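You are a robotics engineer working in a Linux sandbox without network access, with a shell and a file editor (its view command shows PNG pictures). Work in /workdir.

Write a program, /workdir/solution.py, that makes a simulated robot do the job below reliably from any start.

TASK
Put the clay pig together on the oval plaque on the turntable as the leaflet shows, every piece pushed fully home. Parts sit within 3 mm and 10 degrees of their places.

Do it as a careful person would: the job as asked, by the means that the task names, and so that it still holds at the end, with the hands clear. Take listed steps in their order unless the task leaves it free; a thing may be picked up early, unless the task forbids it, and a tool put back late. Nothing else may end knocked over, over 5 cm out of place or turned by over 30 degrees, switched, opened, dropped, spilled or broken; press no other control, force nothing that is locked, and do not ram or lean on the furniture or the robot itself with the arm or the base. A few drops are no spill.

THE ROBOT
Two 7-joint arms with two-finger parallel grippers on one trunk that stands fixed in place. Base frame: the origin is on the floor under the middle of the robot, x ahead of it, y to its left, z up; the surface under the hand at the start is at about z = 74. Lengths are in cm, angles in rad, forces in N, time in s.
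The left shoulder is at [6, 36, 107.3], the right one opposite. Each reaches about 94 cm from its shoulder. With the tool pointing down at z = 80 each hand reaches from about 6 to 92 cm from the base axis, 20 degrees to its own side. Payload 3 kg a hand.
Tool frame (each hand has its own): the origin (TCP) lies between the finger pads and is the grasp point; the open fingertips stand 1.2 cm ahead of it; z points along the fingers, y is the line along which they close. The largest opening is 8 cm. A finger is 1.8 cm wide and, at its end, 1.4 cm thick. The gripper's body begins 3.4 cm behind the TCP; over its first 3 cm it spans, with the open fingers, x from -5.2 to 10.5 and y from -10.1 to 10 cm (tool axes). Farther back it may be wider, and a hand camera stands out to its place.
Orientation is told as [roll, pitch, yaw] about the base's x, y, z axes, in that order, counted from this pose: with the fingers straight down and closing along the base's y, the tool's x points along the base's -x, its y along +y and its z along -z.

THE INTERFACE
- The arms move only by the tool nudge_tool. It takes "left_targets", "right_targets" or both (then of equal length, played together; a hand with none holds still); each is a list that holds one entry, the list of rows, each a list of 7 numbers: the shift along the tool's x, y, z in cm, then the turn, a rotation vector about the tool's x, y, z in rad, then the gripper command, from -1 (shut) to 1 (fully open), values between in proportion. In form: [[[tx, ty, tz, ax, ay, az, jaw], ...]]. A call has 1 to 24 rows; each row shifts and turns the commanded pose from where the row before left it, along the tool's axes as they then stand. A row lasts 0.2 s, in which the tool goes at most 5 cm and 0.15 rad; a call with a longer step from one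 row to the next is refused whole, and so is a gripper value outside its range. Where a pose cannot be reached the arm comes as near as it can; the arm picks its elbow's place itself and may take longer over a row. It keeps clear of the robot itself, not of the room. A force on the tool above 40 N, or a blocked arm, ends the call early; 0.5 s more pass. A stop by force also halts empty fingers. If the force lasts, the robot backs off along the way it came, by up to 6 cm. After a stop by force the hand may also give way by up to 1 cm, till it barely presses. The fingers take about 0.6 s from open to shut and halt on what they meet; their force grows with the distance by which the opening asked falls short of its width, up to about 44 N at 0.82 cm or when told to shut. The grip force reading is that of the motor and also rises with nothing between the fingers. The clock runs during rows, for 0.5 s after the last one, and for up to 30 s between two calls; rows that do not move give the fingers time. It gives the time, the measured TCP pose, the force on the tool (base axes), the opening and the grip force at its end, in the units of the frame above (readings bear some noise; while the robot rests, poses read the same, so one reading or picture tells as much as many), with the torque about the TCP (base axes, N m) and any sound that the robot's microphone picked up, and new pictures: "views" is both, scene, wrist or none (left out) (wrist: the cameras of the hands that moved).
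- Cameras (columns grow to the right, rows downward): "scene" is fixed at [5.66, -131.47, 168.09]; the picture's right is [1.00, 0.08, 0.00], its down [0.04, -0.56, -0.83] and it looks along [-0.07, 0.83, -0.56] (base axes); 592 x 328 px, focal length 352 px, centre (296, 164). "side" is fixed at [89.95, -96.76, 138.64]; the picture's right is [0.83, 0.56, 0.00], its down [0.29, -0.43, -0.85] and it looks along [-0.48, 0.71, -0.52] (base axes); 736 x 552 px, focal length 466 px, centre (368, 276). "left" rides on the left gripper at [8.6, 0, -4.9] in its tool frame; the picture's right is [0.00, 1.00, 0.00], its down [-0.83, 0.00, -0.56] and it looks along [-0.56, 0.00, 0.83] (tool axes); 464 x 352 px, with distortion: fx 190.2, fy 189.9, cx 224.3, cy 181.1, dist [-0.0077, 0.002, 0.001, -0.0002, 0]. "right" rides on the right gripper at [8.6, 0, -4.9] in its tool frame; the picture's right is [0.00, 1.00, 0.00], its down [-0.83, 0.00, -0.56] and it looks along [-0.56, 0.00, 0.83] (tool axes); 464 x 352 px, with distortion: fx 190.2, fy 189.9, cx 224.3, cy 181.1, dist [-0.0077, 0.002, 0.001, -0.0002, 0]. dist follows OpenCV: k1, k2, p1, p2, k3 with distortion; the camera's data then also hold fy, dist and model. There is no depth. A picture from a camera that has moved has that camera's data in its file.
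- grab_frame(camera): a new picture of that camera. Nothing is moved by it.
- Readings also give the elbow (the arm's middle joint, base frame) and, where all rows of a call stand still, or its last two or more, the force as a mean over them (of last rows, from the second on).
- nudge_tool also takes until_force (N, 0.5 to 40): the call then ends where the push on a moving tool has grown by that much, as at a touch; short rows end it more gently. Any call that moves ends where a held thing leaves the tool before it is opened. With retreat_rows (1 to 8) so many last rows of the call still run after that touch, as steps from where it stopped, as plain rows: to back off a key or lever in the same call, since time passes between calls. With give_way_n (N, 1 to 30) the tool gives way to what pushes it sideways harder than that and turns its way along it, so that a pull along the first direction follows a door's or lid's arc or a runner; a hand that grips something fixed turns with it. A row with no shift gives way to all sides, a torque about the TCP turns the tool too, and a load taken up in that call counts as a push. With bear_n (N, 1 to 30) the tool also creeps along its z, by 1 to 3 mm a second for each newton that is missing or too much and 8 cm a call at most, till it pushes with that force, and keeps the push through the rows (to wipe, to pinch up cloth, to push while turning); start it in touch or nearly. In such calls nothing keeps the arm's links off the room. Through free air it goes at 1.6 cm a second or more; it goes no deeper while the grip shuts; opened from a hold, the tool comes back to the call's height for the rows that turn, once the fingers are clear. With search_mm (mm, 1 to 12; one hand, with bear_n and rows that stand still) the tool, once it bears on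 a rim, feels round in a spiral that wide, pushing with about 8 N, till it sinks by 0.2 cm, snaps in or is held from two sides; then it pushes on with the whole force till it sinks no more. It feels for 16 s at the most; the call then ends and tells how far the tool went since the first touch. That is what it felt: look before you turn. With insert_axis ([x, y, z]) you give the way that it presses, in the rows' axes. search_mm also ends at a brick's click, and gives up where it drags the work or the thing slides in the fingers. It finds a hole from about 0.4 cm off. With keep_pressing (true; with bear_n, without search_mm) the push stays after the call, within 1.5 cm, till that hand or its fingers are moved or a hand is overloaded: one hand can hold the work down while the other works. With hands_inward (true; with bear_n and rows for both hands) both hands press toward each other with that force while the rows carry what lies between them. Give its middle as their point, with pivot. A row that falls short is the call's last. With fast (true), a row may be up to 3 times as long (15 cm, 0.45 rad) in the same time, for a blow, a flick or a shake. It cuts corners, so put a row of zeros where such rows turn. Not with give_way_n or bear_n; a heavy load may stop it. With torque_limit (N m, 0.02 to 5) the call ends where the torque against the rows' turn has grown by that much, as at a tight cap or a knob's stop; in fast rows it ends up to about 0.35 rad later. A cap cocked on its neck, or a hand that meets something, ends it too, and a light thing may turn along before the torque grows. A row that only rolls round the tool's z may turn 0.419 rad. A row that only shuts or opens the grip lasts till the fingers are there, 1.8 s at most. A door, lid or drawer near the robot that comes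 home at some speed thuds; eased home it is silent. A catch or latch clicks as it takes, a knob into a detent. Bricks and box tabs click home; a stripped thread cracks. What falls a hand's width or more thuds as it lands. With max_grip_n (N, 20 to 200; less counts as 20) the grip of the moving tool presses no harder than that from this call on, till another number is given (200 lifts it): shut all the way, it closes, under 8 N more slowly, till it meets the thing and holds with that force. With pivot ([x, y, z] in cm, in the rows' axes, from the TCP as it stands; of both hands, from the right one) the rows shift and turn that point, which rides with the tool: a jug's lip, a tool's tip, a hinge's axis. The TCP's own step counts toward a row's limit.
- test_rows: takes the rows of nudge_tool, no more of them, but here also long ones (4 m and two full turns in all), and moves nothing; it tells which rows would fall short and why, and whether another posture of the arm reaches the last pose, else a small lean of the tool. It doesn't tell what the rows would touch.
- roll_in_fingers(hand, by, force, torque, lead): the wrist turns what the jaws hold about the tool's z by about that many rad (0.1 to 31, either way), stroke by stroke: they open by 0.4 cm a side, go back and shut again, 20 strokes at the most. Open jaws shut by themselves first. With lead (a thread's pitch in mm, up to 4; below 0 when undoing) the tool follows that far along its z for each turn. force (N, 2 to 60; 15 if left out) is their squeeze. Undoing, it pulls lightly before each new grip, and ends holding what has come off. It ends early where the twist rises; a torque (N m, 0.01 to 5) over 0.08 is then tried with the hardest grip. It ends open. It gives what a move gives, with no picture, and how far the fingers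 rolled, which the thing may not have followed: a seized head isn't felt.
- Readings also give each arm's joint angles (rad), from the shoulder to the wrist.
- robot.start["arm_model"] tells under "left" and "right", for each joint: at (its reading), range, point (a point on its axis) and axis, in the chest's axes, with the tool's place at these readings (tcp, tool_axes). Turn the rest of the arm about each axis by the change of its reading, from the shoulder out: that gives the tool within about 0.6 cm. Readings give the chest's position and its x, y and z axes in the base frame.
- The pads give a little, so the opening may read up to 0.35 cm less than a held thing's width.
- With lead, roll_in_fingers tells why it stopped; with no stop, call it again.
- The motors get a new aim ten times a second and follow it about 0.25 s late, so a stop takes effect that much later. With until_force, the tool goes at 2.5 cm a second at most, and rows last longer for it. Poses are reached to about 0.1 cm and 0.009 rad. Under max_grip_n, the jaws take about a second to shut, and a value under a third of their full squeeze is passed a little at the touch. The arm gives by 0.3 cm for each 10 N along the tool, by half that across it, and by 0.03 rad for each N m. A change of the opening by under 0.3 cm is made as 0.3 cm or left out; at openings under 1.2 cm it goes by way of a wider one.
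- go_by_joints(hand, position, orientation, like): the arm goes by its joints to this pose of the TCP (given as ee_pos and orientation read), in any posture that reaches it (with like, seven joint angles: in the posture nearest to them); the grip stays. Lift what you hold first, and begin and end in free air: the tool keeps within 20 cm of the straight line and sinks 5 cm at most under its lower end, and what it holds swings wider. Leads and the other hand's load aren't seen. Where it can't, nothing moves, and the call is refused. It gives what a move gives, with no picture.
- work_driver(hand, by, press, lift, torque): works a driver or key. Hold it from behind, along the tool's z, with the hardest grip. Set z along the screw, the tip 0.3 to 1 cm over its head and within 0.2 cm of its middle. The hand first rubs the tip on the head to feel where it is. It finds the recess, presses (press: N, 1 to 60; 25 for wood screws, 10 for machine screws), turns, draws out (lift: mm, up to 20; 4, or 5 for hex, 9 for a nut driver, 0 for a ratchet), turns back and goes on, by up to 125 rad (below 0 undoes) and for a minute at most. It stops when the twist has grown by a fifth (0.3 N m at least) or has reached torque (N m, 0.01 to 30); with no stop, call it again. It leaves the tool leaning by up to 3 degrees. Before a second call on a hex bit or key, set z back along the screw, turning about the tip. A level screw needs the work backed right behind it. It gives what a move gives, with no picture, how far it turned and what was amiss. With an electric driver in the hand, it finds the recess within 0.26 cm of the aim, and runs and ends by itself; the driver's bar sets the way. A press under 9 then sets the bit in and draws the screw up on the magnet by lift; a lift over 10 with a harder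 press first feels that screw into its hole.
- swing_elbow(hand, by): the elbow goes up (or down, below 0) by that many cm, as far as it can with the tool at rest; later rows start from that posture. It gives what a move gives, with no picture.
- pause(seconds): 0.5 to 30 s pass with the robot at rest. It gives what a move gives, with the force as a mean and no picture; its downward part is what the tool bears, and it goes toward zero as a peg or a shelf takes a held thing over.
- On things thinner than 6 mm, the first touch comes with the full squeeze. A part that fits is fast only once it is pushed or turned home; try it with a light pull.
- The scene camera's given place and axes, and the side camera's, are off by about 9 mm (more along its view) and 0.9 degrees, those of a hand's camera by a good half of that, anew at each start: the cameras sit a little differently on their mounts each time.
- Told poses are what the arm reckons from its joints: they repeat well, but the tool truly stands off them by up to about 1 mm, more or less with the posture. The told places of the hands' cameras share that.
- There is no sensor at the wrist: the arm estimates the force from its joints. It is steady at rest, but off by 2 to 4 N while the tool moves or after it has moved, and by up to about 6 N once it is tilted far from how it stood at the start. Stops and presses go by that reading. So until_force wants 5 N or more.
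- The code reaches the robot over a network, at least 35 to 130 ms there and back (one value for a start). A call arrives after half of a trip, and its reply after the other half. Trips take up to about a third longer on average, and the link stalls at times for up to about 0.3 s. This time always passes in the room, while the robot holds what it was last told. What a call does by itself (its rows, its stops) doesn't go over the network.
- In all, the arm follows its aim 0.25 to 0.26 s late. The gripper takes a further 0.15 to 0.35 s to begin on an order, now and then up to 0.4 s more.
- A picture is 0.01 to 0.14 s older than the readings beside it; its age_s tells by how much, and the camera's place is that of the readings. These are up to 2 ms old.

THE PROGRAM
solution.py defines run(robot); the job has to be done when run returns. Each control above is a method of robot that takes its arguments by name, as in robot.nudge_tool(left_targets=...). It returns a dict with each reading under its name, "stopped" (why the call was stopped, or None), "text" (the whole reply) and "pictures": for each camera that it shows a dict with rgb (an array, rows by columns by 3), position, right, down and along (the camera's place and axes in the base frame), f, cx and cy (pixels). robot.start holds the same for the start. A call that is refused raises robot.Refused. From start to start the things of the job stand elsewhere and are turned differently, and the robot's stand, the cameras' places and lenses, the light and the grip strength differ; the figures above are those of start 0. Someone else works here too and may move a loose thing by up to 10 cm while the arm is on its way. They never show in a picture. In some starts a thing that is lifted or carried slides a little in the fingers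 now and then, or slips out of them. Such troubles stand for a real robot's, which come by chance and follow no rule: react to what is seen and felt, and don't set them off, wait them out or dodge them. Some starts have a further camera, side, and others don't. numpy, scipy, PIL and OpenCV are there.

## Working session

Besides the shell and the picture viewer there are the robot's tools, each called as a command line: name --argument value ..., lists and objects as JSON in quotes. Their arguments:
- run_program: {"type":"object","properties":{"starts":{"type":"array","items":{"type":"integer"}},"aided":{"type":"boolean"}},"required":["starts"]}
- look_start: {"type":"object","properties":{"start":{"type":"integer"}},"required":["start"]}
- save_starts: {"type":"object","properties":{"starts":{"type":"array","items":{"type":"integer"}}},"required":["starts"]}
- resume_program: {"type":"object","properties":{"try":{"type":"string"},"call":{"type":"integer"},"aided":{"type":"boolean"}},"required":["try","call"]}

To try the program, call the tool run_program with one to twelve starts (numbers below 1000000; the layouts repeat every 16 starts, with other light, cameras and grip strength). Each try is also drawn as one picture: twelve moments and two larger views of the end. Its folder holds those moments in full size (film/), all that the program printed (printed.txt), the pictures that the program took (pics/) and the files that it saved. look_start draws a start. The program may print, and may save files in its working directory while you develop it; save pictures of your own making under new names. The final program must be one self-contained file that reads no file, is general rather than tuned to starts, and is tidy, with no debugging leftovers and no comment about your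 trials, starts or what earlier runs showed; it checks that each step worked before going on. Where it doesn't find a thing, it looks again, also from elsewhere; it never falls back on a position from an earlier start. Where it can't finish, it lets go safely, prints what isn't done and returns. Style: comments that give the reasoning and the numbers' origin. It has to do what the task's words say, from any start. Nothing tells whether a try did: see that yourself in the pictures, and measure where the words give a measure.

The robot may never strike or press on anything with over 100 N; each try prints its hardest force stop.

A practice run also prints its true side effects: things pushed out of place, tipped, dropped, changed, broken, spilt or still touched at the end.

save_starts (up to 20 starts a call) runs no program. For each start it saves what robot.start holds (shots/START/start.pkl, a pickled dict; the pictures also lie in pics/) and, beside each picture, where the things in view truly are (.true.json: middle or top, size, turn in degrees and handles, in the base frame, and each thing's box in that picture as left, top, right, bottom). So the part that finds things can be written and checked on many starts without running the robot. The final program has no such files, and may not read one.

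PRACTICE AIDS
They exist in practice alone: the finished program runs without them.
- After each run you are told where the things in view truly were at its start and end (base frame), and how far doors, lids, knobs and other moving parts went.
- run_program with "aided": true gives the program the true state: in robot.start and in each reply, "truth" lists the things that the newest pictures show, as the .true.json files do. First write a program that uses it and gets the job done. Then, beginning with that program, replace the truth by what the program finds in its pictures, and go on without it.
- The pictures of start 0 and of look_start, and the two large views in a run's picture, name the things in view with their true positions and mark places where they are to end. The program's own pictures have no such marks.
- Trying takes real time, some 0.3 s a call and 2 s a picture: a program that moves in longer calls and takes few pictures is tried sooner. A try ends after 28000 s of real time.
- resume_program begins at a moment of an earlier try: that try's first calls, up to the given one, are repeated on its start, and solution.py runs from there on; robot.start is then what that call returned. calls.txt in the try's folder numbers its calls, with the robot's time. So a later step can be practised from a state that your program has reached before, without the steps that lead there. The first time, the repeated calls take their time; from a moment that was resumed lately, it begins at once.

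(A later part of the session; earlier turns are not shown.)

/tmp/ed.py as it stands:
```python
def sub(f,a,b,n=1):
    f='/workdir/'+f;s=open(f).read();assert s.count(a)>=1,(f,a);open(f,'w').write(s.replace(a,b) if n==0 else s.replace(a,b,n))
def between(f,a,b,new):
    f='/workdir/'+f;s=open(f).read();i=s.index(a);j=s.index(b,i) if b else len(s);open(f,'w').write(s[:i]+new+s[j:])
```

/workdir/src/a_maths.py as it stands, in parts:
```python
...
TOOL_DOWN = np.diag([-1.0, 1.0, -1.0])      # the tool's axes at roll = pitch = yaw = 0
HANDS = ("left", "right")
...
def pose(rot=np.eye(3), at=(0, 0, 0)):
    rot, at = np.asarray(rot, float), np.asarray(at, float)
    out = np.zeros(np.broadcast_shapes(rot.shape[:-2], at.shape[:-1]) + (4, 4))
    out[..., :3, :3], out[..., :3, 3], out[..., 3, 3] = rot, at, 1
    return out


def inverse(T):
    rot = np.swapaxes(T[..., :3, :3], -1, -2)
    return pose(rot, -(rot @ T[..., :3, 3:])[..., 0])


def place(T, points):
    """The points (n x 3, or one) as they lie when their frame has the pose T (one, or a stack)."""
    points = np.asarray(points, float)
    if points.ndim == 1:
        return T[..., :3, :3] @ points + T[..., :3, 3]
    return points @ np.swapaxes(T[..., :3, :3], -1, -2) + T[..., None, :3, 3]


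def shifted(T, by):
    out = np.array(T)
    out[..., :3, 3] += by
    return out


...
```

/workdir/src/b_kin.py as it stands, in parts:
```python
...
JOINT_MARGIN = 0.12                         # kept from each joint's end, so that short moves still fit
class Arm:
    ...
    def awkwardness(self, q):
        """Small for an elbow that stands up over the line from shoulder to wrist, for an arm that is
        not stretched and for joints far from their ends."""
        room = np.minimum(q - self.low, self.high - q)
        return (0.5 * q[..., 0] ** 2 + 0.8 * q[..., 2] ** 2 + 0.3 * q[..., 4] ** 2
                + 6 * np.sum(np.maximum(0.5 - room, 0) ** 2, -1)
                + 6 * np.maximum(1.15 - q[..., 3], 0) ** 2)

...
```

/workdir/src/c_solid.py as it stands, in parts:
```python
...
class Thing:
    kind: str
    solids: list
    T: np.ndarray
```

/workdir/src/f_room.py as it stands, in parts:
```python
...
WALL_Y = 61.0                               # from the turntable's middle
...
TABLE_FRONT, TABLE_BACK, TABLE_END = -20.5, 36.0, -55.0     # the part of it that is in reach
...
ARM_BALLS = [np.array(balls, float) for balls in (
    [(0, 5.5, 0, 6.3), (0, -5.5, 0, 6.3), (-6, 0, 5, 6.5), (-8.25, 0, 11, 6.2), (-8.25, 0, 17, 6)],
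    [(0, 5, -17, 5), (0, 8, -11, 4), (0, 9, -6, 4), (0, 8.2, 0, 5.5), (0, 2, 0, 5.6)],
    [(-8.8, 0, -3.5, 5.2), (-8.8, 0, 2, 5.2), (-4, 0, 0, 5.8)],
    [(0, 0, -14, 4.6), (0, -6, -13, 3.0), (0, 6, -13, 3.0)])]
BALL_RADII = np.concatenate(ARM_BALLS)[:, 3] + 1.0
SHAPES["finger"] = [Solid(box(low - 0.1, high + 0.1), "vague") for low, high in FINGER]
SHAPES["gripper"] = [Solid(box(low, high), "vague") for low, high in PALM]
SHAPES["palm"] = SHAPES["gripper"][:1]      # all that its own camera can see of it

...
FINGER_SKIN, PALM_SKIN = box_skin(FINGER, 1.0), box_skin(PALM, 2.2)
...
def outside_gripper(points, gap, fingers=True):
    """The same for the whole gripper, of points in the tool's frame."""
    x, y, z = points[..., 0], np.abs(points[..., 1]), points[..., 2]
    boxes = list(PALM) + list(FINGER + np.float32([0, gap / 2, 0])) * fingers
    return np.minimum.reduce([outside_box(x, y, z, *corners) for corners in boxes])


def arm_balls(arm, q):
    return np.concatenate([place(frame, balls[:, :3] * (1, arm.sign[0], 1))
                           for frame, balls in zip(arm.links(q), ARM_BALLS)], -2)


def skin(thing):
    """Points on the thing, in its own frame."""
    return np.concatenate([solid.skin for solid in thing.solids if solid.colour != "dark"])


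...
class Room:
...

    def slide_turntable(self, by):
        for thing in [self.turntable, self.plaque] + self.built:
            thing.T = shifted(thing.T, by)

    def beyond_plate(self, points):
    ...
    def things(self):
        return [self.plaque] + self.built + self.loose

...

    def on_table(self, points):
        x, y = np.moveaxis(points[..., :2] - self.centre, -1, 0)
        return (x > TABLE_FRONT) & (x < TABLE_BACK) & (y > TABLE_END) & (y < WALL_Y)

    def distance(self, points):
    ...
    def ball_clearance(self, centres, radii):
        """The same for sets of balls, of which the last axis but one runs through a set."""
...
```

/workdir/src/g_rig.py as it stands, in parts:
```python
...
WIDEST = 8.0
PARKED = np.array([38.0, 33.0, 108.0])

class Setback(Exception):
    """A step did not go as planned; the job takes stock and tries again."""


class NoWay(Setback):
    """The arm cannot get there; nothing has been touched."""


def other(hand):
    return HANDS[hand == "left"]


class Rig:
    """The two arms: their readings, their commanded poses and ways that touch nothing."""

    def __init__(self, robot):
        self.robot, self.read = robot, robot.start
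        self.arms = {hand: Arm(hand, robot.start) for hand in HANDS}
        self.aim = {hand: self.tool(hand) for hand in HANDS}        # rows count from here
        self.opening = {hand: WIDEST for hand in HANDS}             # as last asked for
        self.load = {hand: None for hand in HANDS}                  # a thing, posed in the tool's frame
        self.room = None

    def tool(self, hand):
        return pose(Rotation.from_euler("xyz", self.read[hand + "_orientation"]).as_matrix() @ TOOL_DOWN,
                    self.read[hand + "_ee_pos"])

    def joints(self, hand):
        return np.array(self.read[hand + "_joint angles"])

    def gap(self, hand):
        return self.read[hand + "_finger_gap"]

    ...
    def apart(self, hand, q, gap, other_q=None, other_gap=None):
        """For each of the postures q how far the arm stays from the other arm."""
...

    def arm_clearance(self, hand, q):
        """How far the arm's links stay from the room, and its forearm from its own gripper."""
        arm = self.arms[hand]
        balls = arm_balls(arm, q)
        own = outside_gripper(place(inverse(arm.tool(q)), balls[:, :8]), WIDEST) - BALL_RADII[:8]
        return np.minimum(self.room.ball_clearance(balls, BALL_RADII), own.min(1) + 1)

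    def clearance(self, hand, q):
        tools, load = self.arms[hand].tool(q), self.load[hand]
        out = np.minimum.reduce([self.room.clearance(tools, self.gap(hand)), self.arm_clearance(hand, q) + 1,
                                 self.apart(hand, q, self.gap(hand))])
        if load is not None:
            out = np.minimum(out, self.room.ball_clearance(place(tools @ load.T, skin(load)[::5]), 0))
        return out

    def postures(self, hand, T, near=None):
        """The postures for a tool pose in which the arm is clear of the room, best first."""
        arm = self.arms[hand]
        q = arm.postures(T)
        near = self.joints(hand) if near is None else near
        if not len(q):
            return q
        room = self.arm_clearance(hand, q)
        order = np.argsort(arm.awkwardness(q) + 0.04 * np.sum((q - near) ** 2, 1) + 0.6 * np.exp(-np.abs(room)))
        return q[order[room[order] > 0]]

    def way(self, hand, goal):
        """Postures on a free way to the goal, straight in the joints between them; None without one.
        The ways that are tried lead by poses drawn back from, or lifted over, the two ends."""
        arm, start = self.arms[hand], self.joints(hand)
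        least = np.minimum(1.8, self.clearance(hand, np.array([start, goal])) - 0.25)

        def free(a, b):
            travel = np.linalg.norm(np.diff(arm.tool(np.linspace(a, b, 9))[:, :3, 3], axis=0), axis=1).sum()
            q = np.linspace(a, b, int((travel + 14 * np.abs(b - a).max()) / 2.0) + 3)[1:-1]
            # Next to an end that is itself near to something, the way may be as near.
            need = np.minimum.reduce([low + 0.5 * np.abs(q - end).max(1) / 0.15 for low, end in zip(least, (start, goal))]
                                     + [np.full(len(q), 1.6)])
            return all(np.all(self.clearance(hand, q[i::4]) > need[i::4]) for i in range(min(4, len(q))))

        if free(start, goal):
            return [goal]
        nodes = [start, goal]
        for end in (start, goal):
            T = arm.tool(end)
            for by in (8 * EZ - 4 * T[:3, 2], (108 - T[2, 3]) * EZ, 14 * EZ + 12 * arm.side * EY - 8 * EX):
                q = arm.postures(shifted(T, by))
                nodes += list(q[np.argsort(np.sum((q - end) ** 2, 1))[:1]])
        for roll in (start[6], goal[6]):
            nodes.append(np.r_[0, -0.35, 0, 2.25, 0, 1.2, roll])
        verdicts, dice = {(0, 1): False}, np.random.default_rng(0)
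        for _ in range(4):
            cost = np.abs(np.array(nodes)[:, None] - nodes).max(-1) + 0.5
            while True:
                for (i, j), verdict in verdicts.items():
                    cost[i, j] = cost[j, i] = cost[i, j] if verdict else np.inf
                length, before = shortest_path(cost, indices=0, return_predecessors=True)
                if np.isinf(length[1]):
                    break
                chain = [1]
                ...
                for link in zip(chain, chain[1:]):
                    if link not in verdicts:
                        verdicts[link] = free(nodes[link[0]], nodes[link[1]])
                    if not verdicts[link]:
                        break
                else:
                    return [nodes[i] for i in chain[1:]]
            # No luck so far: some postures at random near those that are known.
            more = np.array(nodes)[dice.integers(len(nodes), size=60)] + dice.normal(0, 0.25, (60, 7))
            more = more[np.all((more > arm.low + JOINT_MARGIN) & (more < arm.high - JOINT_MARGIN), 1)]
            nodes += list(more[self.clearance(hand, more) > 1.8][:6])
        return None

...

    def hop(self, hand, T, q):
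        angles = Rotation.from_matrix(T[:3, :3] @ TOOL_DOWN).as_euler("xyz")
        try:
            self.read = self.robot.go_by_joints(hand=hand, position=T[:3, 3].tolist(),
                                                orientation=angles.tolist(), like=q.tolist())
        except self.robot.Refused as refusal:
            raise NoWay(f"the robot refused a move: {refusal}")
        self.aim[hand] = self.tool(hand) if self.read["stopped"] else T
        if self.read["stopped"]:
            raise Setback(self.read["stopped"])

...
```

View /workdir/start0/pics/000_side.png

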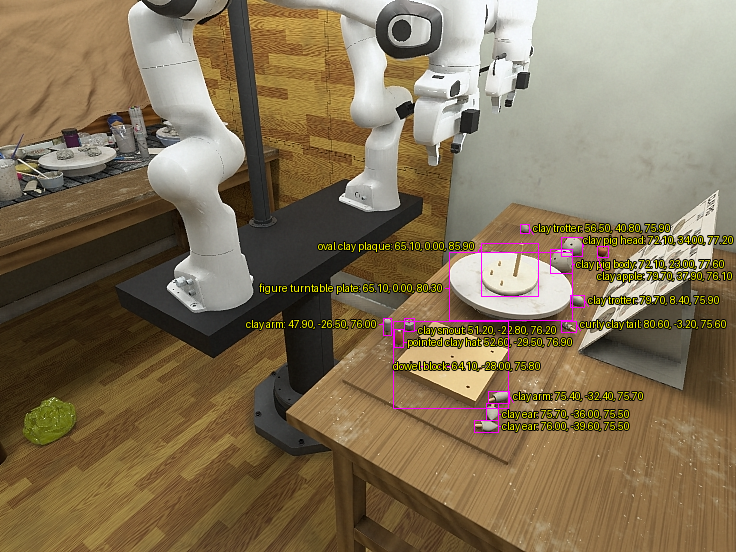

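```bash
cd /workdir && ls runs/017_start6 runs/017_start6/film; ./lg 017_start6 | sed -E 's/ n[12]\[[^]]*\]\[[^]]*\]T\[[^]]*\] -?[0-9]+d/ */g; s/ \.[0-9][0-9]//g; s/stopped in row [0-9]+ \((.)[a-z]+ hand\): the force on the tool changed ?/F/g; s/CHECK \[([0-9.]+) ([0-9]+)\] \[[^]]*\] \[[^]]*\]/C\1/' | uniq | cut -c1-200
```

```text
runs/017_start6:
calls.txt
film
film.png
log.txt
pics
printed.txt
solution.py
states.pkl
tape.pkl

runs/017_start6/film:
00_0s.png
01_39s.png
02_77s.png
03_117s.png
04_150s.png
05_218s.png
06_273s.png
07_390s.png
08_491s.png
09_675s.png
10_789s.png
11_909s.png
 parts []
body@37: inspect move:lc4.0
body@50: seat:c0.6 * * * * !#66 F! * !#69 F! * !#72 F! * * * * * * C0.49 TRUE [-0.2 -0 0.3] 0d
apple@93: inspect move:lc3.0
apple@105: seat:c1.0 * * * * * * C0.86 TRUE [-0.4 0 0.8] 0d
trotter@132: inspect inspect move:lc5.0 move:lc5.0
trotter@155: seat:c1.7 * * * * * !#176 F! * * * * * * !#194 F! * * * * * * * * * * !#224 F! * * <Step 3: the trotter does not go home>
trotter@229: lay_down !#235 F! search parts []
trotter@243: inspect move:lc5.0 move:lc5.3
trotter@259: seat:c1.3 * * !#271 F! * * * * !#283 F! * * * * * * * C0.49 TRUE [-0.9 -0.6 0.3] 0d
trotter@307: move:lc5.9
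trotter@320: seat:c1.3 * * * * !#341 F! * * * * * * * C0.5 TRUE [0.8 -0.6 0.3] 0d
arm@365: inspect inspect move:rc7.8 move:-
arm@385: seat:c0.7 * * * * * C0.53 TRUE [0.6 -1.9 0.8] 8d
arm@408: move:- make_room move:rc7.6 shift:rc4.6 lay_down search parts []
arm@427: inspect move:rc7.6
arm@438: seat:c0.6 * * * * * * * * * * * C0.4 TRUE [-1.6 -0.1 0.4] 6d
collar@480: inspect move:lc5.6
collar@495: seat:c0.5 * * * * * C0.87 TRUE [-0.3 1.1 0.2] 0d
tail@519: inspect move:rc7.8
tail@535: seat:c0.6 * * * * * * * * * * * * * * * C0.48 TRUE [0.2 -1.9 -0] -3d
head@588: inspect move:lc0.6
head@600: seat:c0.2 * * * * * C0.76 TRUE [0.2 1.3 0.1] 0d
snout@624: inspect move:rc5.6
snout@636: seat:c1.8 * * * * * * C0.37 TRUE [-0.4 -1.6 0.9] 9d
ear@663: inspect inspect move:- move:rc9.6
ear@684: seat:c2.7 * * * * * * * C0 TRUE [3 -0.7 0.3] 7d
ear@716: move:- make_room move:rc10.3 shift:rc6.2 lay_down search parts []
ear@736: inspect move:rc10.4
ear@749: seat:c3.0 * * * * * C0.36 TRUE [-2.9 -0.8 0.2] 8d
hat@772: inspect move:rc3.4
hat@787: seat:c0.5 * * * * C0.79 TRUE [0.2 -1 -0.3] 0d <END 13 909.1 207.588147996>
```

```bash
cd /workdir && ./lg 017_start6 52 90 -v | grep -v refit | cut -c1-230; echo; ./lg 017_start6 160 235 -v | grep -v -e refit -e '^load' | cut -c1-230
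```

```text
#52 86.3 l go_by -> [66.47, -4.85, 96.03] F[-1.0, 3.1, -0.5] M[0.04, -0.13, 0.11] g5.44/34.8
#53 91.3 r go_by -> [55.33, -11.48, 101.7] F[-0.2, -0.9, 0.2] M[0.05, -0.18, 0.15] g7.99/0.0
load [-2.29 0.18 2.09] [0.79 -0.03 -0.62] [err body [-0.7 1.3 -0.1] 2d x1]
OFF [0.2 0.3 107] [-1 0 -0] 0.6s n2 pig [0.62 279] [err plaque [-0.2 0.8 0.2] 0d x0] TRUE [1 1 107.3] 1d
#57 94.1 l nudge 3r [-1.27 0.11 0.99] j0.0 {'until_force': 8} -> [66.43, -4.97, 94.5] F[-1.9, 3.2, -1.7] M[-0.06, -0.05, 0.25] g5.44/35.4
load [-2.31 0.2 2.11] [0.79 -0.03 -0.62] [err body [-0.8 -0.2 0.2] 2d x0]
OFF [1.8 -0.8 91.3] [-0 0 -0] 0.7s n2 pig [0.63 276] [err plaque [-0.1 0.7 0.2] 0d x0] TRUE [1 0 91.3] 2d
#60 95.6 l nudge 1r [-0.16 0.05 -0.13] j0.0 {'until_force': 8} -> [66.44, -4.74, 94.4] F[-1.9, 3.4, -1.2] M[-0.09, -0.03, 0.21] g5.44/34.8
load [-2.29 0.2 2.11] [0.79 -0.03 -0.62] [err body [-0.7 1 -0.5] 2d x0]
OFF [-0.1 -0.6 90.6] [0 -0 -0] 0.7s n2 pig [0.62 274] [err plaque [-0.1 0.8 0.2] 0d x0] TRUE [0 0 91.3] 2d
#63 97.5 l nudge 3r [-0.85 0.04 0.67] j0.0 {'until_force': 8} -> [66.48, -4.69, 93.27] F[-1.8, 2.6, -0.7] M[0.04, -0.01, 0.13] g5.44/34.9
load [-2.28 0.2 2.1] [0.78 -0.03 -0.62] [err body [-1.3 0.6 -0.7] 2d x0]
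OFF [-0.5 -1.7 79.4] [-0 -0 1] 0.6s n2 pig [0.61 264] [err plaque [-0.6 1 0.2] 0d x1] TRUE [-1.2 -1 80.3] 2d
#66 100.9 l nudge 16r [-6.28 0.29 4.94] j0.0 {'until_force': 8} -> [66.45, -4.68, 89.03] F[-1.5, 2.3, -1.1] M[0.04, -0.07, 0.12] g5.44/34.4 stopped in row 10 (left hand): the force on the tool changed by as muc
load [-2.28 0.19 2.12] [0.78 -0.03 -0.63] [err body [-0.5 0.8 -0.3] 3d x1]
OFF [-0.1 -1.7 36.8] [-1 -1 0] 0.7s n2 pig [0.61 222] [err plaque [-0 0.4 0.2] 0d x0] TRUE [0 -1 37.3] 2d
#69 102.9 l nudge 8r [-2.95 0.11 2.3] j0.0 {'until_force': 8} -> [66.48, -4.73, 88.84] F[0.7, 1.8, -3.5] M[-0.01, 0.17, 0.01] g5.44/35.2 stopped in row 3 (left hand): the force on the tool changed by as much as
load [-2.29 0.19 2.14] [0.78 -0.03 -0.63] [err body [-1.1 1.3 -0.4] 3d x1]
OFF [-0.1 -1.7 34.7] [-1 -1 1] 0.7s n2 pig [0.61 220] [err plaque [0.2 0.9 0.2] 0d x0] TRUE [0 0 35.3] 2d
#72 104.8 l nudge 8r [-2.79 0.1 2.17] j0.0 {'until_force': 8} -> [66.49, -4.75, 88.76] F[-1.2, 1.2, -3.4] M[-0.03, 0.1, 0.13] g5.44/34.9 stopped in row 3 (left hand): the force on the tool changed by as much as
load [-2.29 0.18 2.14] [0.77 -0.03 -0.63] [err body [-0.9 1.1 -0.2] 3d x1]
OFF [-0 -1.6 33.9] [-1 -1 1] 0.7s n2 pig [0.61 217] [err plaque [0.4 0.7 0.2] 0d x1] TRUE [0 0 34.3] 2d
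#75 108.7 l nudge 13r [4.79 -0.18 -3.75] j0.0 {'until_force': 8} -> [66.41, -4.66, 94.92] F[-1.0, 1.2, -2.6] M[-0.13, -0.03, 0.14] g5.44/34.5
load [-2.28 0.19 2.15] [0.77 -0.03 -0.63] [err body [-0.8 0.8 -0.6] 3d x1]
OFF [-0.1 -2 95.5] [-0 -1 1] 0.6s n2 pig [0.61 277] [err plaque [-0 0.3 0.2] 0d x0] TRUE [0 -1 96.3] 2d
#78 110.2 l nudge 1r [-0.39 -0.18 0.27] j0.0 {'until_force': 8} -> [66.53, -4.7, 94.46] F[-2.0, 2.3, -1.6] M[-0.17, -0.05, 0.25] g5.44/35.7
load [-2.27 0.18 2.15] [0.77 -0.03 -0.63] [err body [-0.6 0.5 -0.1] 2d x1]
OFF [-0.4 -0.3 91] [0 -0 -0] 0.6s n2 pig [0.62 276] [err plaque [-0.2 0.2 0.2] 0d x0] TRUE [0 0 91.3] 2d
#81 112.1 l nudge 3r [-0.86 0.03 0.71] j0.0 {'until_force': 8} -> [66.49, -4.71, 93.3] F[-2.5, 0.4, -0.8] M[-0.02, -0.13, 0.12] g5.44/35.1
load [-2.26 0.18 2.13] [0.77 -0.03 -0.63] [err body [-1 0.4 -0.5] 2d x1]
OFF [-0.5 -1.5 79.6] [0 -0 0] 0.6s n2 pig [0.61 270] [err plaque [-0.4 1.1 0.2] 0d x0] TRUE [-1.2 -1 80.3] 2d
#84 116.8 l nudge 17r [-6.2 0.21 5.08] j0.0 {'until_force': 8} -> [66.6, -4.79, 85.44] F[-3.1, 4.9, 3.7] M[0.15, 0.33, 0.01] g5.44/34.5
load [-2.27 0.19 2.13] [0.77 -0.03 -0.64] [err body [-0.7 1 -0.2] 2d x1]
OFF [-0.1 -1.1 0.9] [-1 -0 1] 0.7s n2 pig [0.66 292] [err plaque [-0.8 1 0.2] 0d x0] TRUE [-0.2 -1 1.3] 1d
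#87 118.3 l nudge 1r [-0.11 0 0.09] j0.0 {'until_force': 8} -> [66.6, -4.79, 85.41] F[-1.4, 3.2, 4.9] M[0.15, 0.34, 0.04] g5.44/34.9
load [-2.28 0.2 2.13] [0.76 -0.03 -0.64] [err body [-0.7 1.2 -0.6] 2d x1]
OFF [-0.1 -1.3 0.5] [-1 -0 1] 0.9s n2 pig [0.66 291] [err plaque [-0.7 1 0.2] 0d x0] TRUE [-0.2 -1 1.3] 1d
#90 120.8 l nudge 1r [0 0 0] j6.2 -> [66.61, -4.79, 85.4] F[-0.84, 2.73, 1.07] M[-0.02, 0.08, 0.05] g6.23/0.0


#160 211.2 r go_by -> [72.65, -13.66, 101.73] F[-1.7, -0.5, 1.0] M[0.06, -0.17, 0.01] g7.99/0.2
tokens True
OFF [-1.2 1.5 30.8] [1 -0 -1] 0.5s n2 pig [0.5 649] [err plaque [-0.4 0.7 0.2] 0d x1] TRUE [-1.2 -2.8 28.3] 2d
#164 212.9 l nudge 3r [-0.18 0.15 1.39] j0.0 {'until_force': 8} -> [60.89, -7.51, 85.7] F[0.0, -0.4, -0.2] M[-0.21, -0.01, 0.09] g2.21/34.6
OFF [-0.8 0.1 16.5] [0 0 -0] 0.3s n2 pig [0.48 576] [err plaque [-0.3 0.9 0.2] 0d x1] TRUE [-0.2 -3.8 14.3] 1d
#167 214.1 l nudge 1r [-0 0.08 -0.02] j0.0 {'until_force': 8} -> [60.88, -7.69, 85.72] F[-1.1, -0.9, 0.0] M[-0.12, -0.12, 0.08] g2.21/35.4
OFF [0.8 -0.1 16.6] [-0 -0 -0] 0.3s n2 pig [0.5 562] [err plaque [-0.4 0.6 0.2] 0d x1] TRUE [0.8 -3.8 14.3] 1d
#170 215.2 l nudge 1r [0 -0.07 -0.01] j0.0 {'until_force': 8} -> [60.89, -7.53, 85.69] F[1.5, -1.9, -0.3] M[-0.03, 0.13, 0.12] g2.21/34.9
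OFF [-1 -0 16.3] [0 0 0] 0.2s n2 pig [0.49 574] [err plaque [-0.3 0.7 0.2] 0d x1] TRUE [-0.2 -3.8 14.3] 1d
#173 216.3 l nudge 1r [0.01 0.09 -0.04] j0.0 {'until_force': 8} -> [60.96, -7.71, 85.78] F[-0.3, -1.5, -1.0] M[0.05, 0.03, 0.05] g2.21/35.0
OFF [0.9 0.5 17] [-0 0 -0] 0.3s n2 pig [0.51 565] [err plaque [-0.4 0.7 0.2] 0d x1] TRUE [1.8 -2.8 15.3] 1d
#176 217.8 l nudge 3r [-0.03 0.01 1.13] j0.0 {'until_force': 8} -> [60.94, -7.69, 85.64] F[-0.4, -1.0, -0.2] M[0.04, -0.02, 0.02] g2.21/35.0 stopped in row 3 (left hand): the force on the tool changed by as muc
OFF [0.4 -0 15.5] [-0 0 -1] 0.2s n2 pig [0.52 542] [err plaque [-0.3 0.7 0.2] 0d x1] TRUE [1.1 -4.3 13.3] 1d
#179 219.1 l nudge 2r [0.02 -0 -0.52] j0.0 {'until_force': 8} -> [60.93, -7.69, 86.11] F[0.7, -1.0, -0.9] M[0.06, 0.13, -0.06] g2.21/35.2
OFF [0.5 -0.3 20.3] [-0 0 -1] 0.2s n2 pig [0.5 584] [err plaque [-0.3 0.7 0.2] 0d x1] TRUE [1.1 -4.3 18.3] 1d
#182 220.2 l nudge 1r [0.02 -0.05 0.36] j0.0 {'until_force': 8} -> [60.87, -7.68, 85.79] F[-0.5, 0.1, -1.6] M[-0.11, 0.04, 0.02] g2.21/35.1
OFF [0 -0.9 17] [0 0 -0] 0.3s n2 pig [0.49 571] [err plaque [-0.3 0.5 0.2] 0d x1] TRUE [0.1 -4.3 15.3] 1d
#185 221.3 l nudge 1r [0.09 -0.01 0.03] j0.0 {'until_force': 8} -> [61.07, -7.68, 85.8] F[-0.4, 0.1, 0.9] M[-0.08, -0.08, -0.06] g2.21/34.6
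OFF [0.2 1.1 17] [-0 -0 0] 0.2s n2 pig [0.49 561] [err plaque [-0.4 0.6 0.2] 0d x1] TRUE [0.1 -2.3 15.3] 1d
#188 222.4 l nudge 1r [-0.11 -0.01 0.03] j0.0 {'until_force': 8} -> [60.93, -7.58, 85.73] F[0.0, -0.1, 0.8] M[0.0, -0.03, -0.13] g2.21/35.6
OFF [-0.8 -0.3 16.3] [0 -0 -0] 0.2s n2 pig [0.48 569] [err plaque [-0.4 0.6 0.2] 0d x1] TRUE [-0.9 -4.2 14.3] 1d
#191 223.5 l nudge 1r [0.03 0.08 -0.04] j0.0 {'until_force': 8} -> [60.9, -7.67, 85.72] F[0.2, -0.2, 0.2] M[-0.01, -0.05, -0.11] g2.21/35.1
OFF [0.5 -0.6 16.2] [0 -0 -0] 0.2s n2 pig [0.5 565] [err plaque [-0.6 0.8 0.2] 0d x1] TRUE [0.1 -3.3 14.3] 1d
#194 225.1 l nudge 3r [-0.03 0.01 1.05] j0.0 {'until_force': 8} -> [60.98, -7.71, 85.63] F[0.2, -0.8, -0.5] M[0.07, 0.07, -0.08] g2.21/35.2 stopped in row 3 (left hand): the force on the tool changed by as much
OFF [-0.5 -0.7 15.1] [0 -0 -2] 0.2s n2 pig [0.53 547] [err plaque [-0.3 0.6 0.2] 0d x1] TRUE [-0.3 -4.2 13.3] 1d
#197 226.4 l nudge 2r [0.02 -0 -0.56] j0.0 {'until_force': 8} -> [60.95, -7.69, 86.15] F[-0.7, 0.0, -1.0] M[0.02, -0.02, -0.19] g2.21/35.2
OFF [-0.8 -1.3 20.3] [0 0 -2] 0.2s n2 pig [0.51 596] [err plaque [-0.3 0.5 0.2] 0d x0] TRUE [-1.3 -4.2 19.3] 1d
#200 227.5 l nudge 1r [0.29 0.1 0.37] j0.0 {'until_force': 8} -> [61.26, -7.79, 85.79] F[-0.3, 1.1, -0.9] M[-0.15, 0.02, -0.13] g2.21/34.6
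OFF [0.1 1.8 16.7] [0 0 -0] 0.2s n2 pig [0.49 566] [err plaque [-0.5 0.7 0.2] 0d x1] TRUE [-0.1 -1.2 15.3] 1d
#203 228.9 l nudge 3r [-0.04 -0 1.1] j0.0 {'until_force': 8} -> [61.26, -7.75, 84.72] F[-0.3, 1.3, 1.3] M[0.01, -0.27, -0.07] g2.21/34.8
OFF [-0.8 3 5.9] [0 0 -0] 0.4s n2 pig [0.52 462] [err plaque [-0.6 0.1 0.2] 0d x1] TRUE [-0.1 -0.2 4.3] 1d
#206 230.5 l nudge 2r [-0.02 -0 0.65] j0.0 {'until_force': 8} -> [61.32, -7.82, 84.33] F[-2.2, 0.5, 4.4] M[-0.01, -0.21, -0.09] g2.21/34.8
OFF [-0.7 3.1 2.1] [0 0 -1] 0.4s n2 pig [0.55 440] [err plaque [-0.7 -0.1 0.2] 0d x1] TRUE [0.3 -0.7 1.3] 1d
#209 231.9 l nudge 1r [-0.01 -0 0.27] j0.0 {'until_force': 8} -> [61.36, -7.87, 84.32] F[-2.4, 0.9, 9.4] M[0.0, -0.17, -0.06] g2.21/35.3
OFF [-0.5 3.2 2] [0 -0 -2] 0.4s n2 pig [0.54 441] [err plaque [-0.8 -0.2 0.2] 0d x1] TRUE [0.4 0.3 0.3] 0d
#212 233.2 l nudge 1r [-0.01 -0 0.26] j0.0 {'until_force': 8} -> [61.35, -7.89, 84.31] F[-2.2, 0.7, 12.4] M[0.02, -0.19, -0.07] g2.21/34.6
OFF [-0.5 3.1 2] [0 -0 -2] 0.5s n2 pig [0.53 453] [err plaque [-0.9 -0.3 0.2] 0d x1] TRUE [-0.3 -0.2 0.3] 0d
#215 235.1 l nudge 4r [0.07 0 -1.87] j0.0 {'until_force': 8} -> [61.25, -7.81, 85.38] F[-0.2, 1.6, -1.0] M[-0.14, -0.18, -0.09] g2.21/34.6
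OFF [-0.4 2.7 12.5] [0 -0 0] 0.4s n2 pig [0.49 534] [err plaque [-0.7 -0.2 0.2] 0d x1] TRUE [-0.1 -0.2 11.3] 0d
#218 236.6 l nudge 2r [-0.42 0.04 -0.44] j0.0 {'until_force': 8} -> [60.86, -7.84, 85.85] F[0.4, -0.5, -0.2] M[0.09, 0.0, -0.11] g2.21/35.2
OFF [0.7 -0.3 17.1] [0 0 2] 0.2s n2 pig [0.49 573] [err plaque [-0.8 0.8 0.2] 0d x1] TRUE [1.1 -3.3 16.3] 0d
#221 237.6 l nudge 1r [-0.14 -0.12 0.04] j0.0 {'until_force': 8} -> [60.72, -7.71, 85.78] F[-0.5, -1.0, -0.4] M[0.12, 0.03, 0.04] g2.21/34.8
OFF [-0.2 -2 16.3] [-0 -0 -0] 0.2s n2 pig [0.51 563] [err plaque [-0.5 0.7 0.2] 0d x1] TRUE [0.1 -5.3 14.3] 1d
#224 239.2 l nudge 3r [-0.04 -0 1.06] j0.0 {'until_force': 8} -> [60.71, -7.74, 85.65] F[0.2, -0.7, 0.6] M[0.13, 0.09, -0.05] g2.21/35.3 stopped in row 3 (left hand): the force on the tool changed by as much as
OFF [-0.5 -2.4 14.9] [0 -0 -1] 0.2s n2 pig [0.54 538] [err plaque [-0.5 0.6 0.2] 0d x1] TRUE [-0.6 -5.7 14.3] 0d
#227 240.5 l nudge 2r [0.02 0 -0.58] j0.0 {'until_force': 8} -> [60.73, -7.71, 86.16] F[-1.6, -1.8, 0.2] M[0.18, -0.11, -0.13] g2.21/35.4
OFF [-0.6 -2.5 20.2] [-0 0 -1] 0.2s n2 pig [0.5 593] [err plaque [-0.5 0.7 0.2] 0d x1] TRUE [-0.6 -5.7 19.3] 1d
Step 3: the trotter does not go home
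== step 2 trotter call 229 t 240
-- lay_down ['left']
#230 242.7 l go_by -> [52.69, 4.32, 100.16] F[-1.5, -1.7, -1.1] M[0.21, -0.14, 0.01] g2.21/34.6
#231 245.2 l go_by -> [60.3, 7.68, 95.27] F[-1.9, -0.2, -0.3] M[-0.06, -0.24, 0.05] g2.21/34.7
#232 247.6 l go_by -> [66.92, 12.96, 89.05] F[-0.5, -1.0, -0.4] M[0.03, -0.04, 0.02] g2.21/35.0
#233 250.0 l go_by -> [72.0, 19.64, 81.77] F[-0.3, 1.6, 0.1] M[-0.18, 0.09, 0.18] g2.21/35.1
#235 253.0 l nudge 5r [-0.11 0.02 4.98] j0.0 {'until_force': 8} -> [72.03, 19.62, 76.95] F[-0.3, -0.4, 2.0] M[0.1, 0.09, 0.08] g2.21/35.1 stopped in row 5 (left hand): the force on the tool changed by as much a
```

```bash
cd /workdir && for r in runs/016_* runs/017_*; do echo -n "$(basename $r): "; ./lg $(basename $r) | grep -E '^(body|head|collar|apple|hat)@' | grep seat | while read l; do echo -n "${l%%@*}:$(echo "$l" | grep -o '!#' | wc -l) "; done; echo; done; cat > /tmp/p.py <<'E'
exec(open('/workdir/dev/env.py').read())
import glob
for run in sorted(glob.glob('/workdir/runs/01[67]_*')):
    for l in open(run+'/log.txt'):
        if l.startswith('Refused'): print(run[-10:],l[:420].strip())
E
python3 /tmp/p.py | cut -c1-400 | head -20
```

```text
016_start1: body:0 apple:0 
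016_start2: body:0 body:0 apple:0 collar:0 head:2 hat:0 
016_start3: body:0 apple:0 collar:0 head:0 hat:0 
016_start5: body:0 apple:0 collar:0 head:0 hat:0 
016_start6: body:0 apple:0 collar:0 head:0 hat:1 
016_start8: body:0 apple:0 collar:0 head:0 hat:0 hat:0 hat:0 hat:0 
017_start1: body:1 apple:0 
017_start2: body:0 apple:0 collar:0 head:0 
017_start3: body:0 apple:0 collar:0 
017_start6: body:3 apple:0 collar:0 head:0 hat:0 
017_start7: body:0 
017_start9: body:0 apple:0 collar:0 head:4 head:3 head:3 head:1 
017_start1 Refused go_by_joints {'hand': 'right', 'position': [21.05, -22.03, 104.62], 'orientation': [0.0, -1.08, -0.52], 'like': [-0.28, 1.59, 2.17, 2.88, -0.93, 2.82, -3.07]} it found no way there; nothing moved
017_start1 Refused go_by_joints {'hand': 'right', 'position': [13.8, -24.61, 103.36], 'orientation': [1.31, -0.87, -2.35], 'like': [-0.22, 0.96, 1.88, 2.75, -0.51, 2.44, -1.97]} it found no way there; nothing moved
017_start7 Refused go_by_joints {'hand': 'right', 'position': [35.08, 3.1, 95.92], 'orientation': [-0.0, -1.08, -0.52], 'like': [-0.47, -1.24, 1.7, 2.39, 0.23, 0.8, 1.55]} it found no way there; nothing moved
017_start7 Refused go_by_joints {'hand': 'right', 'position': [16.28, 34.04, 112.69], 'orientation': [1.09, -1.12, -1.21], 'like': [-0.63, -1.44, 1.52, 1.39, 0.13, 1.22, 1.82]} it found no way there; nothing moved
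017_start7 Refused go_by_joints {'hand': 'right', 'position': [16.28, 34.04, 112.69], 'orientation': [1.09, -1.12, -1.21], 'like': [-0.63, -1.44, 1.52, 1.39, 0.13, 1.22, 1.82]} it found no way there; nothing moved
017_start7 Refused go_by_joints {'hand': 'right', 'position': [16.28, 34.04, 112.69], 'orientation': [1.09, -1.12, -1.21], 'like': [-0.63, -1.44, 1.52, 1.39, 0.13, 1.22, 1.82]} it found no way there; nothing moved
017_start7 Refused go_by_joints {'hand': 'right', 'position': [16.28, 34.04, 112.69], 'orientation': [1.09, -1.12, -1.21], 'like': [-0.63, -1.44, 1.52, 1.39, 0.13, 1.22, 1.82]} it found no way there; nothing moved
017_start7 Refused go_by_joints {'hand': 'right', 'position': [16.28, 34.04, 112.69], 'orientation': [1.09, -1.12, -1.21], 'like': [-0.63, -1.44, 1.52, 1.39, 0.13, 1.22, 1.82]} it found no way there; nothing moved
017_start7 Refused go_by_joints {'hand': 'right', 'position': [16.28, 34.04, 112.69], 'orientation': [1.09, -1.12, -1.21], 'like': [-0.63, -1.44, 1.52, 1.39, 0.13, 1.22, 1.82]} it found no way there; nothing moved
017_start7 Refused go_by_joints {'hand': 'right', 'position': [16.28, 34.04, 112.69], 'orientation': [1.09, -1.12, -1.21], 'like': [-0.63, -1.44, 1.52, 1.39, 0.13, 1.22, 1.82]} it found no way there; nothing moved
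017_start7 Refused go_by_joints {'hand': 'right', 'position': [16.28, 34.04, 112.69], 'orientation': [1.09, -1.12, -1.21], 'like': [-0.63, -1.44, 1.52, 1.39, 0.13, 1.22, 1.82]} it found no way there; nothing moved
017_start7 Refused go_by_joints {'hand': 'right', 'position': [16.28, 34.04, 112.69], 'orientation': [1.09, -1.12, -1.21], 'like': [-0.63, -1.44, 1.52, 1.39, 0.13, 1.22, 1.82]} it found no way there; nothing moved
017_start7 Refused go_by_joints {'hand': 'right', 'position': [16.28, 34.04, 112.69], 'orientation': [1.09, -1.12, -1.21], 'like': [-0.63, -1.44, 1.52, 1.39, 0.13, 1.22, 1.82]} it found no way there; nothing moved
017_start7 Refused go_by_joints {'hand': 'right', 'position': [16.28, 34.04, 112.69], 'orientation': [1.09, -1.12, -1.21], 'like': [-0.63, -1.44, 1.52, 1.39, 0.13, 1.22, 1.82]} it found no way there; nothing moved
017_start7 Refused go_by_joints {'hand': 'right', 'position': [16.28, 34.04, 112.69], 'orientation': [1.09, -1.12, -1.21], 'like': [-0.63, -1.44, 1.52, 1.39, 0.13, 1.22, 1.82]} it found no way there; nothing moved
017_start9 Refused go_by_joints {'hand': 'left', 'position': [39.12, -3.81, 90.74], 'orientation': [0.0, -1.08, 0.52], 'like': [-0.65, -1.27, 1.83, 2.31, 0.24, 0.69, 1.6]} it found no way there; nothing moved
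```

```bash
cd /workdir && cat dev/ed.py && cat > /tmp/e1.py <<'E'
exec(open('/workdir/dev/ed.py').read())
f='src/f_room.py'
sub(f,'''BALL_RADII = np.concatenate(ARM_BALLS)[:, 3] + 1.0
''','''BALL_RADII = np.concatenate(ARM_BALLS)[:, 3] + 1.0
SHOULDER_RADIUS = 13.0                      # of the columns that carry the arms, at their widest
MAST_X, MAST_RADIUS = -17.0, 5.0            # the post between them
''')
sub(f,'''    def on_table(self, points):
        x, y = np.moveaxis(points[..., :2] - self.centre, -1, 0)
        return (x > TABLE_FRONT) & (x < TABLE_BACK) & (y > TABLE_END) & (y < WALL_Y)
''','''    def inside_table(self, points):
        """How far the points lie within the table's outline, seen from above."""
        x, y = np.moveaxis(points[..., :2] - self.centre, -1, 0)
        return np.minimum.reduce([x - TABLE_FRONT, TABLE_BACK - x, y - TABLE_END, WALL_Y - y])

    def on_table(self, points):
        return self.inside_table(points) > 0
''')
sub(f,'''    def slide_turntable(self, by):
        for thing in [self.turntable, self.plaque] + self.built:
            thing.T = shifted(thing.T, by)
''','''    def slide_turntable(self, by):
        carry([self.turntable, self.plaque] + self.built, shifted(self.turntable.T, by))
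''')
sub('src/c_solid.py','''    T: np.ndarray
''','''    T: np.ndarray


def carry(things, T):
    """Moves the things as one, so that the first has the pose T."""
    move = T @ inverse(things[0].T)
    for thing in things[1:]:
        thing.T = move @ thing.T
    things[0].T = T
''')
f='src/g_rig.py'
sub(f,'''class Setback(Exception):
    """A step did not go as planned; the job takes stock and tries again."""
''','''class Setback(Exception):
    """A step did not go as planned; the job takes stock and tries again. Near is the place round
    which a part now has to be looked for."""

    def __init__(self, reason, near=None):
        super().__init__(reason)
        self.near = near
''')
sub(f,'''        self.room = None
''','''        self.trail = {hand: [] for hand in HANDS}                   # postures that lead back
        self.shunned = {hand: [] for hand in HANDS}                 # and those that could not be got to
        self.dice, self.room = np.random.default_rng(0), None
''')
between(f,'    def arm_clearance(','    def postures(','''    def arm_clearance(self, hand, q):
        """How far the arm's links stay from the room and the trunk, and its forearm from its own gripper."""
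        arm = self.arms[hand]
        balls, tools = arm_balls(arm, q), arm.tool(q)
        own = outside_gripper(place(inverse(tools), balls[:, :8]), WIDEST) - BALL_RADII[:8] + 1
        x, y, z = np.moveaxis(np.concatenate([balls[:, 6:], place(tools, PALM_SKIN[::9])], 1), -1, 0)
        trunk = np.maximum(np.hypot(x - arm.shoulder[0], np.abs(y) - abs(arm.shoulder[1])), z - arm.shoulder[2])
        trunk[:, :len(BALL_RADII) - 6] -= BALL_RADII[6:]
        mast = np.hypot(balls[..., 0] - MAST_X, balls[..., 1]) - BALL_RADII
        return np.minimum.reduce([self.room.ball_clearance(balls, BALL_RADII), own.min(1),
                                  trunk.min(1) - SHOULDER_RADIUS, mast.min(1) - MAST_RADIUS]
                                 + [20 * (np.abs(q - shunned).max(1) - 0.12) for shunned in self.shunned[hand]])

    def clearance(self, hand, q):
        """The same for arm, gripper and load. A load stays over the table, in case that it slips."""
        tools, load = self.arms[hand].tool(q), self.load[hand]
        out = [self.room.clearance(tools, self.gap(hand)), self.arm_clearance(hand, q) + 1,
               self.apart(hand, q, self.gap(hand))]
        if load is not None:
            out += [self.room.ball_clearance(place(tools @ load.T, skin(load)[::5]), 0),
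                    self.room.inside_table(tools[:, :3, 3]) / 3]
        return np.minimum.reduce(out)

''')
sub(f,'''        nodes = [start, goal]
''','''        nodes = [start, goal] + self.trail[hand][-4:]
''')
sub(f,'''        The ways that are tried lead by poses drawn back from, or lifted over, the two ends."""''',
'''        The ways that are tried lead by poses drawn back from, or lifted over, the two ends, and by
        those that the arm came by."""''')
sub(f,'''        verdicts, dice = {(0, 1): False}, np.random.default_rng(0)
''','''        verdicts, worst = {(0, 1): False}, arm.awkwardness(np.array([start, goal])).max() + 1.5
''')
between(f,'            more = np.array(nodes)[dice','    def hop(','''            more = np.array(nodes)[self.dice.integers(len(nodes), size=80)] + self.dice.normal(0, 0.25, (80, 7))
            more = more[np.all((more > arm.low + JOINT_MARGIN) & (more < arm.high - JOINT_MARGIN), 1)
                        & (arm.awkwardness(more) < worst)]
            nodes += list(more[self.clearance(hand, more) > 1.8][:6]) if len(more) else []
        return None

    def go(self, hand, T, q=None):
        """Takes the tool to the pose T by a free way, in the posture q or else the best one."""
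        arm, choice = self.arms[hand], self.postures(hand, T) if q is None else q[None]
        choice = choice[self.apart(hand, choice, self.gap(hand)) > 0.5] if len(choice) else choice
        way = self.way(hand, choice[0]) if len(choice) else None
        if way is None:
            raise NoWay("there is no free way")
        for node in way:
            self.trail[hand].append(self.joints(hand))
            for hop in hops(arm, self.joints(hand), node):
                self.hop(hand, T if np.allclose(hop, way[-1]) else arm.tool(hop), hop)

    def approach(self, hand, reach):
        """Goes to where a planned reach begins. If that fails, the next plan will be another one."""
        self.park(other(hand))
        try:
            self.go(hand, reach.entry, reach.q)
        except NoWay:
            self.shunned[hand].append(reach.q)
            raise

    def park(self, hand, other_first=True):
        """Takes the hand up and back to its own side, out of the other one's way."""
        T = pose(TOOL_DOWN, PARKED * [1, self.arms[hand].side, 1])
        if np.linalg.norm(self.tool(hand)[:3, 3] - T[:3, 3]) < 1:
            return
        try:
            self.go(hand, T)
        except NoWay:
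            if not other_first or self.load[other(hand)]:
                raise
            self.park(other(hand), False)
            self.go(hand, T)

''')
sub(f,'''        except self.robot.Refused as refusal:
''','''        except self.robot.Refused as refusal:
            self.shunned[hand].append(q)
''')
sub(f,'''class Rig:
''','''def hops(arm, a, b):
    """The move from posture a to b in pieces for which the robot has no cause to choose a way of its
    own: the tool leaves the straight line by half of what go_by_joints allows at the most."""
    at = arm.tool(np.linspace(a, b, 9))[:, :3, 3]
    if (np.abs(b - a).max() < 1.8 and np.linalg.norm(at - np.linspace(at[0], at[-1], 9), axis=1).max() < 10
            and at[:, 2].min() > at[[0, -1], 2].min() - 2.5):
        return [b]
    return hops(arm, a, (a + b) / 2) + hops(arm, (a + b) / 2, b)


class Rig:
''')
E
python3 /tmp/e1.py && git status 2>/dev/null | head -3; ls -a | head -30
```

```text
def sub(f,a,b,n=1):
    f='/workdir/'+f;s=open(f).read();assert s.count(a)>=1,(f,a);open(f,'w').write(s.replace(a,b) if n==0 else s.replace(a,b,n))
def between(f,a,b,new):
    f='/workdir/'+f;s=open(f).read();i=s.index(a);j=s.index(b,i) if b else len(s);open(f,'w').write(s[:i]+new+s[j:])
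.
..
__pycache__
build_x
dev
fakerun
lastlog
lg
log.txt
pics
runs
shots
solution.py
src
start0
tool_truth.py
v
```

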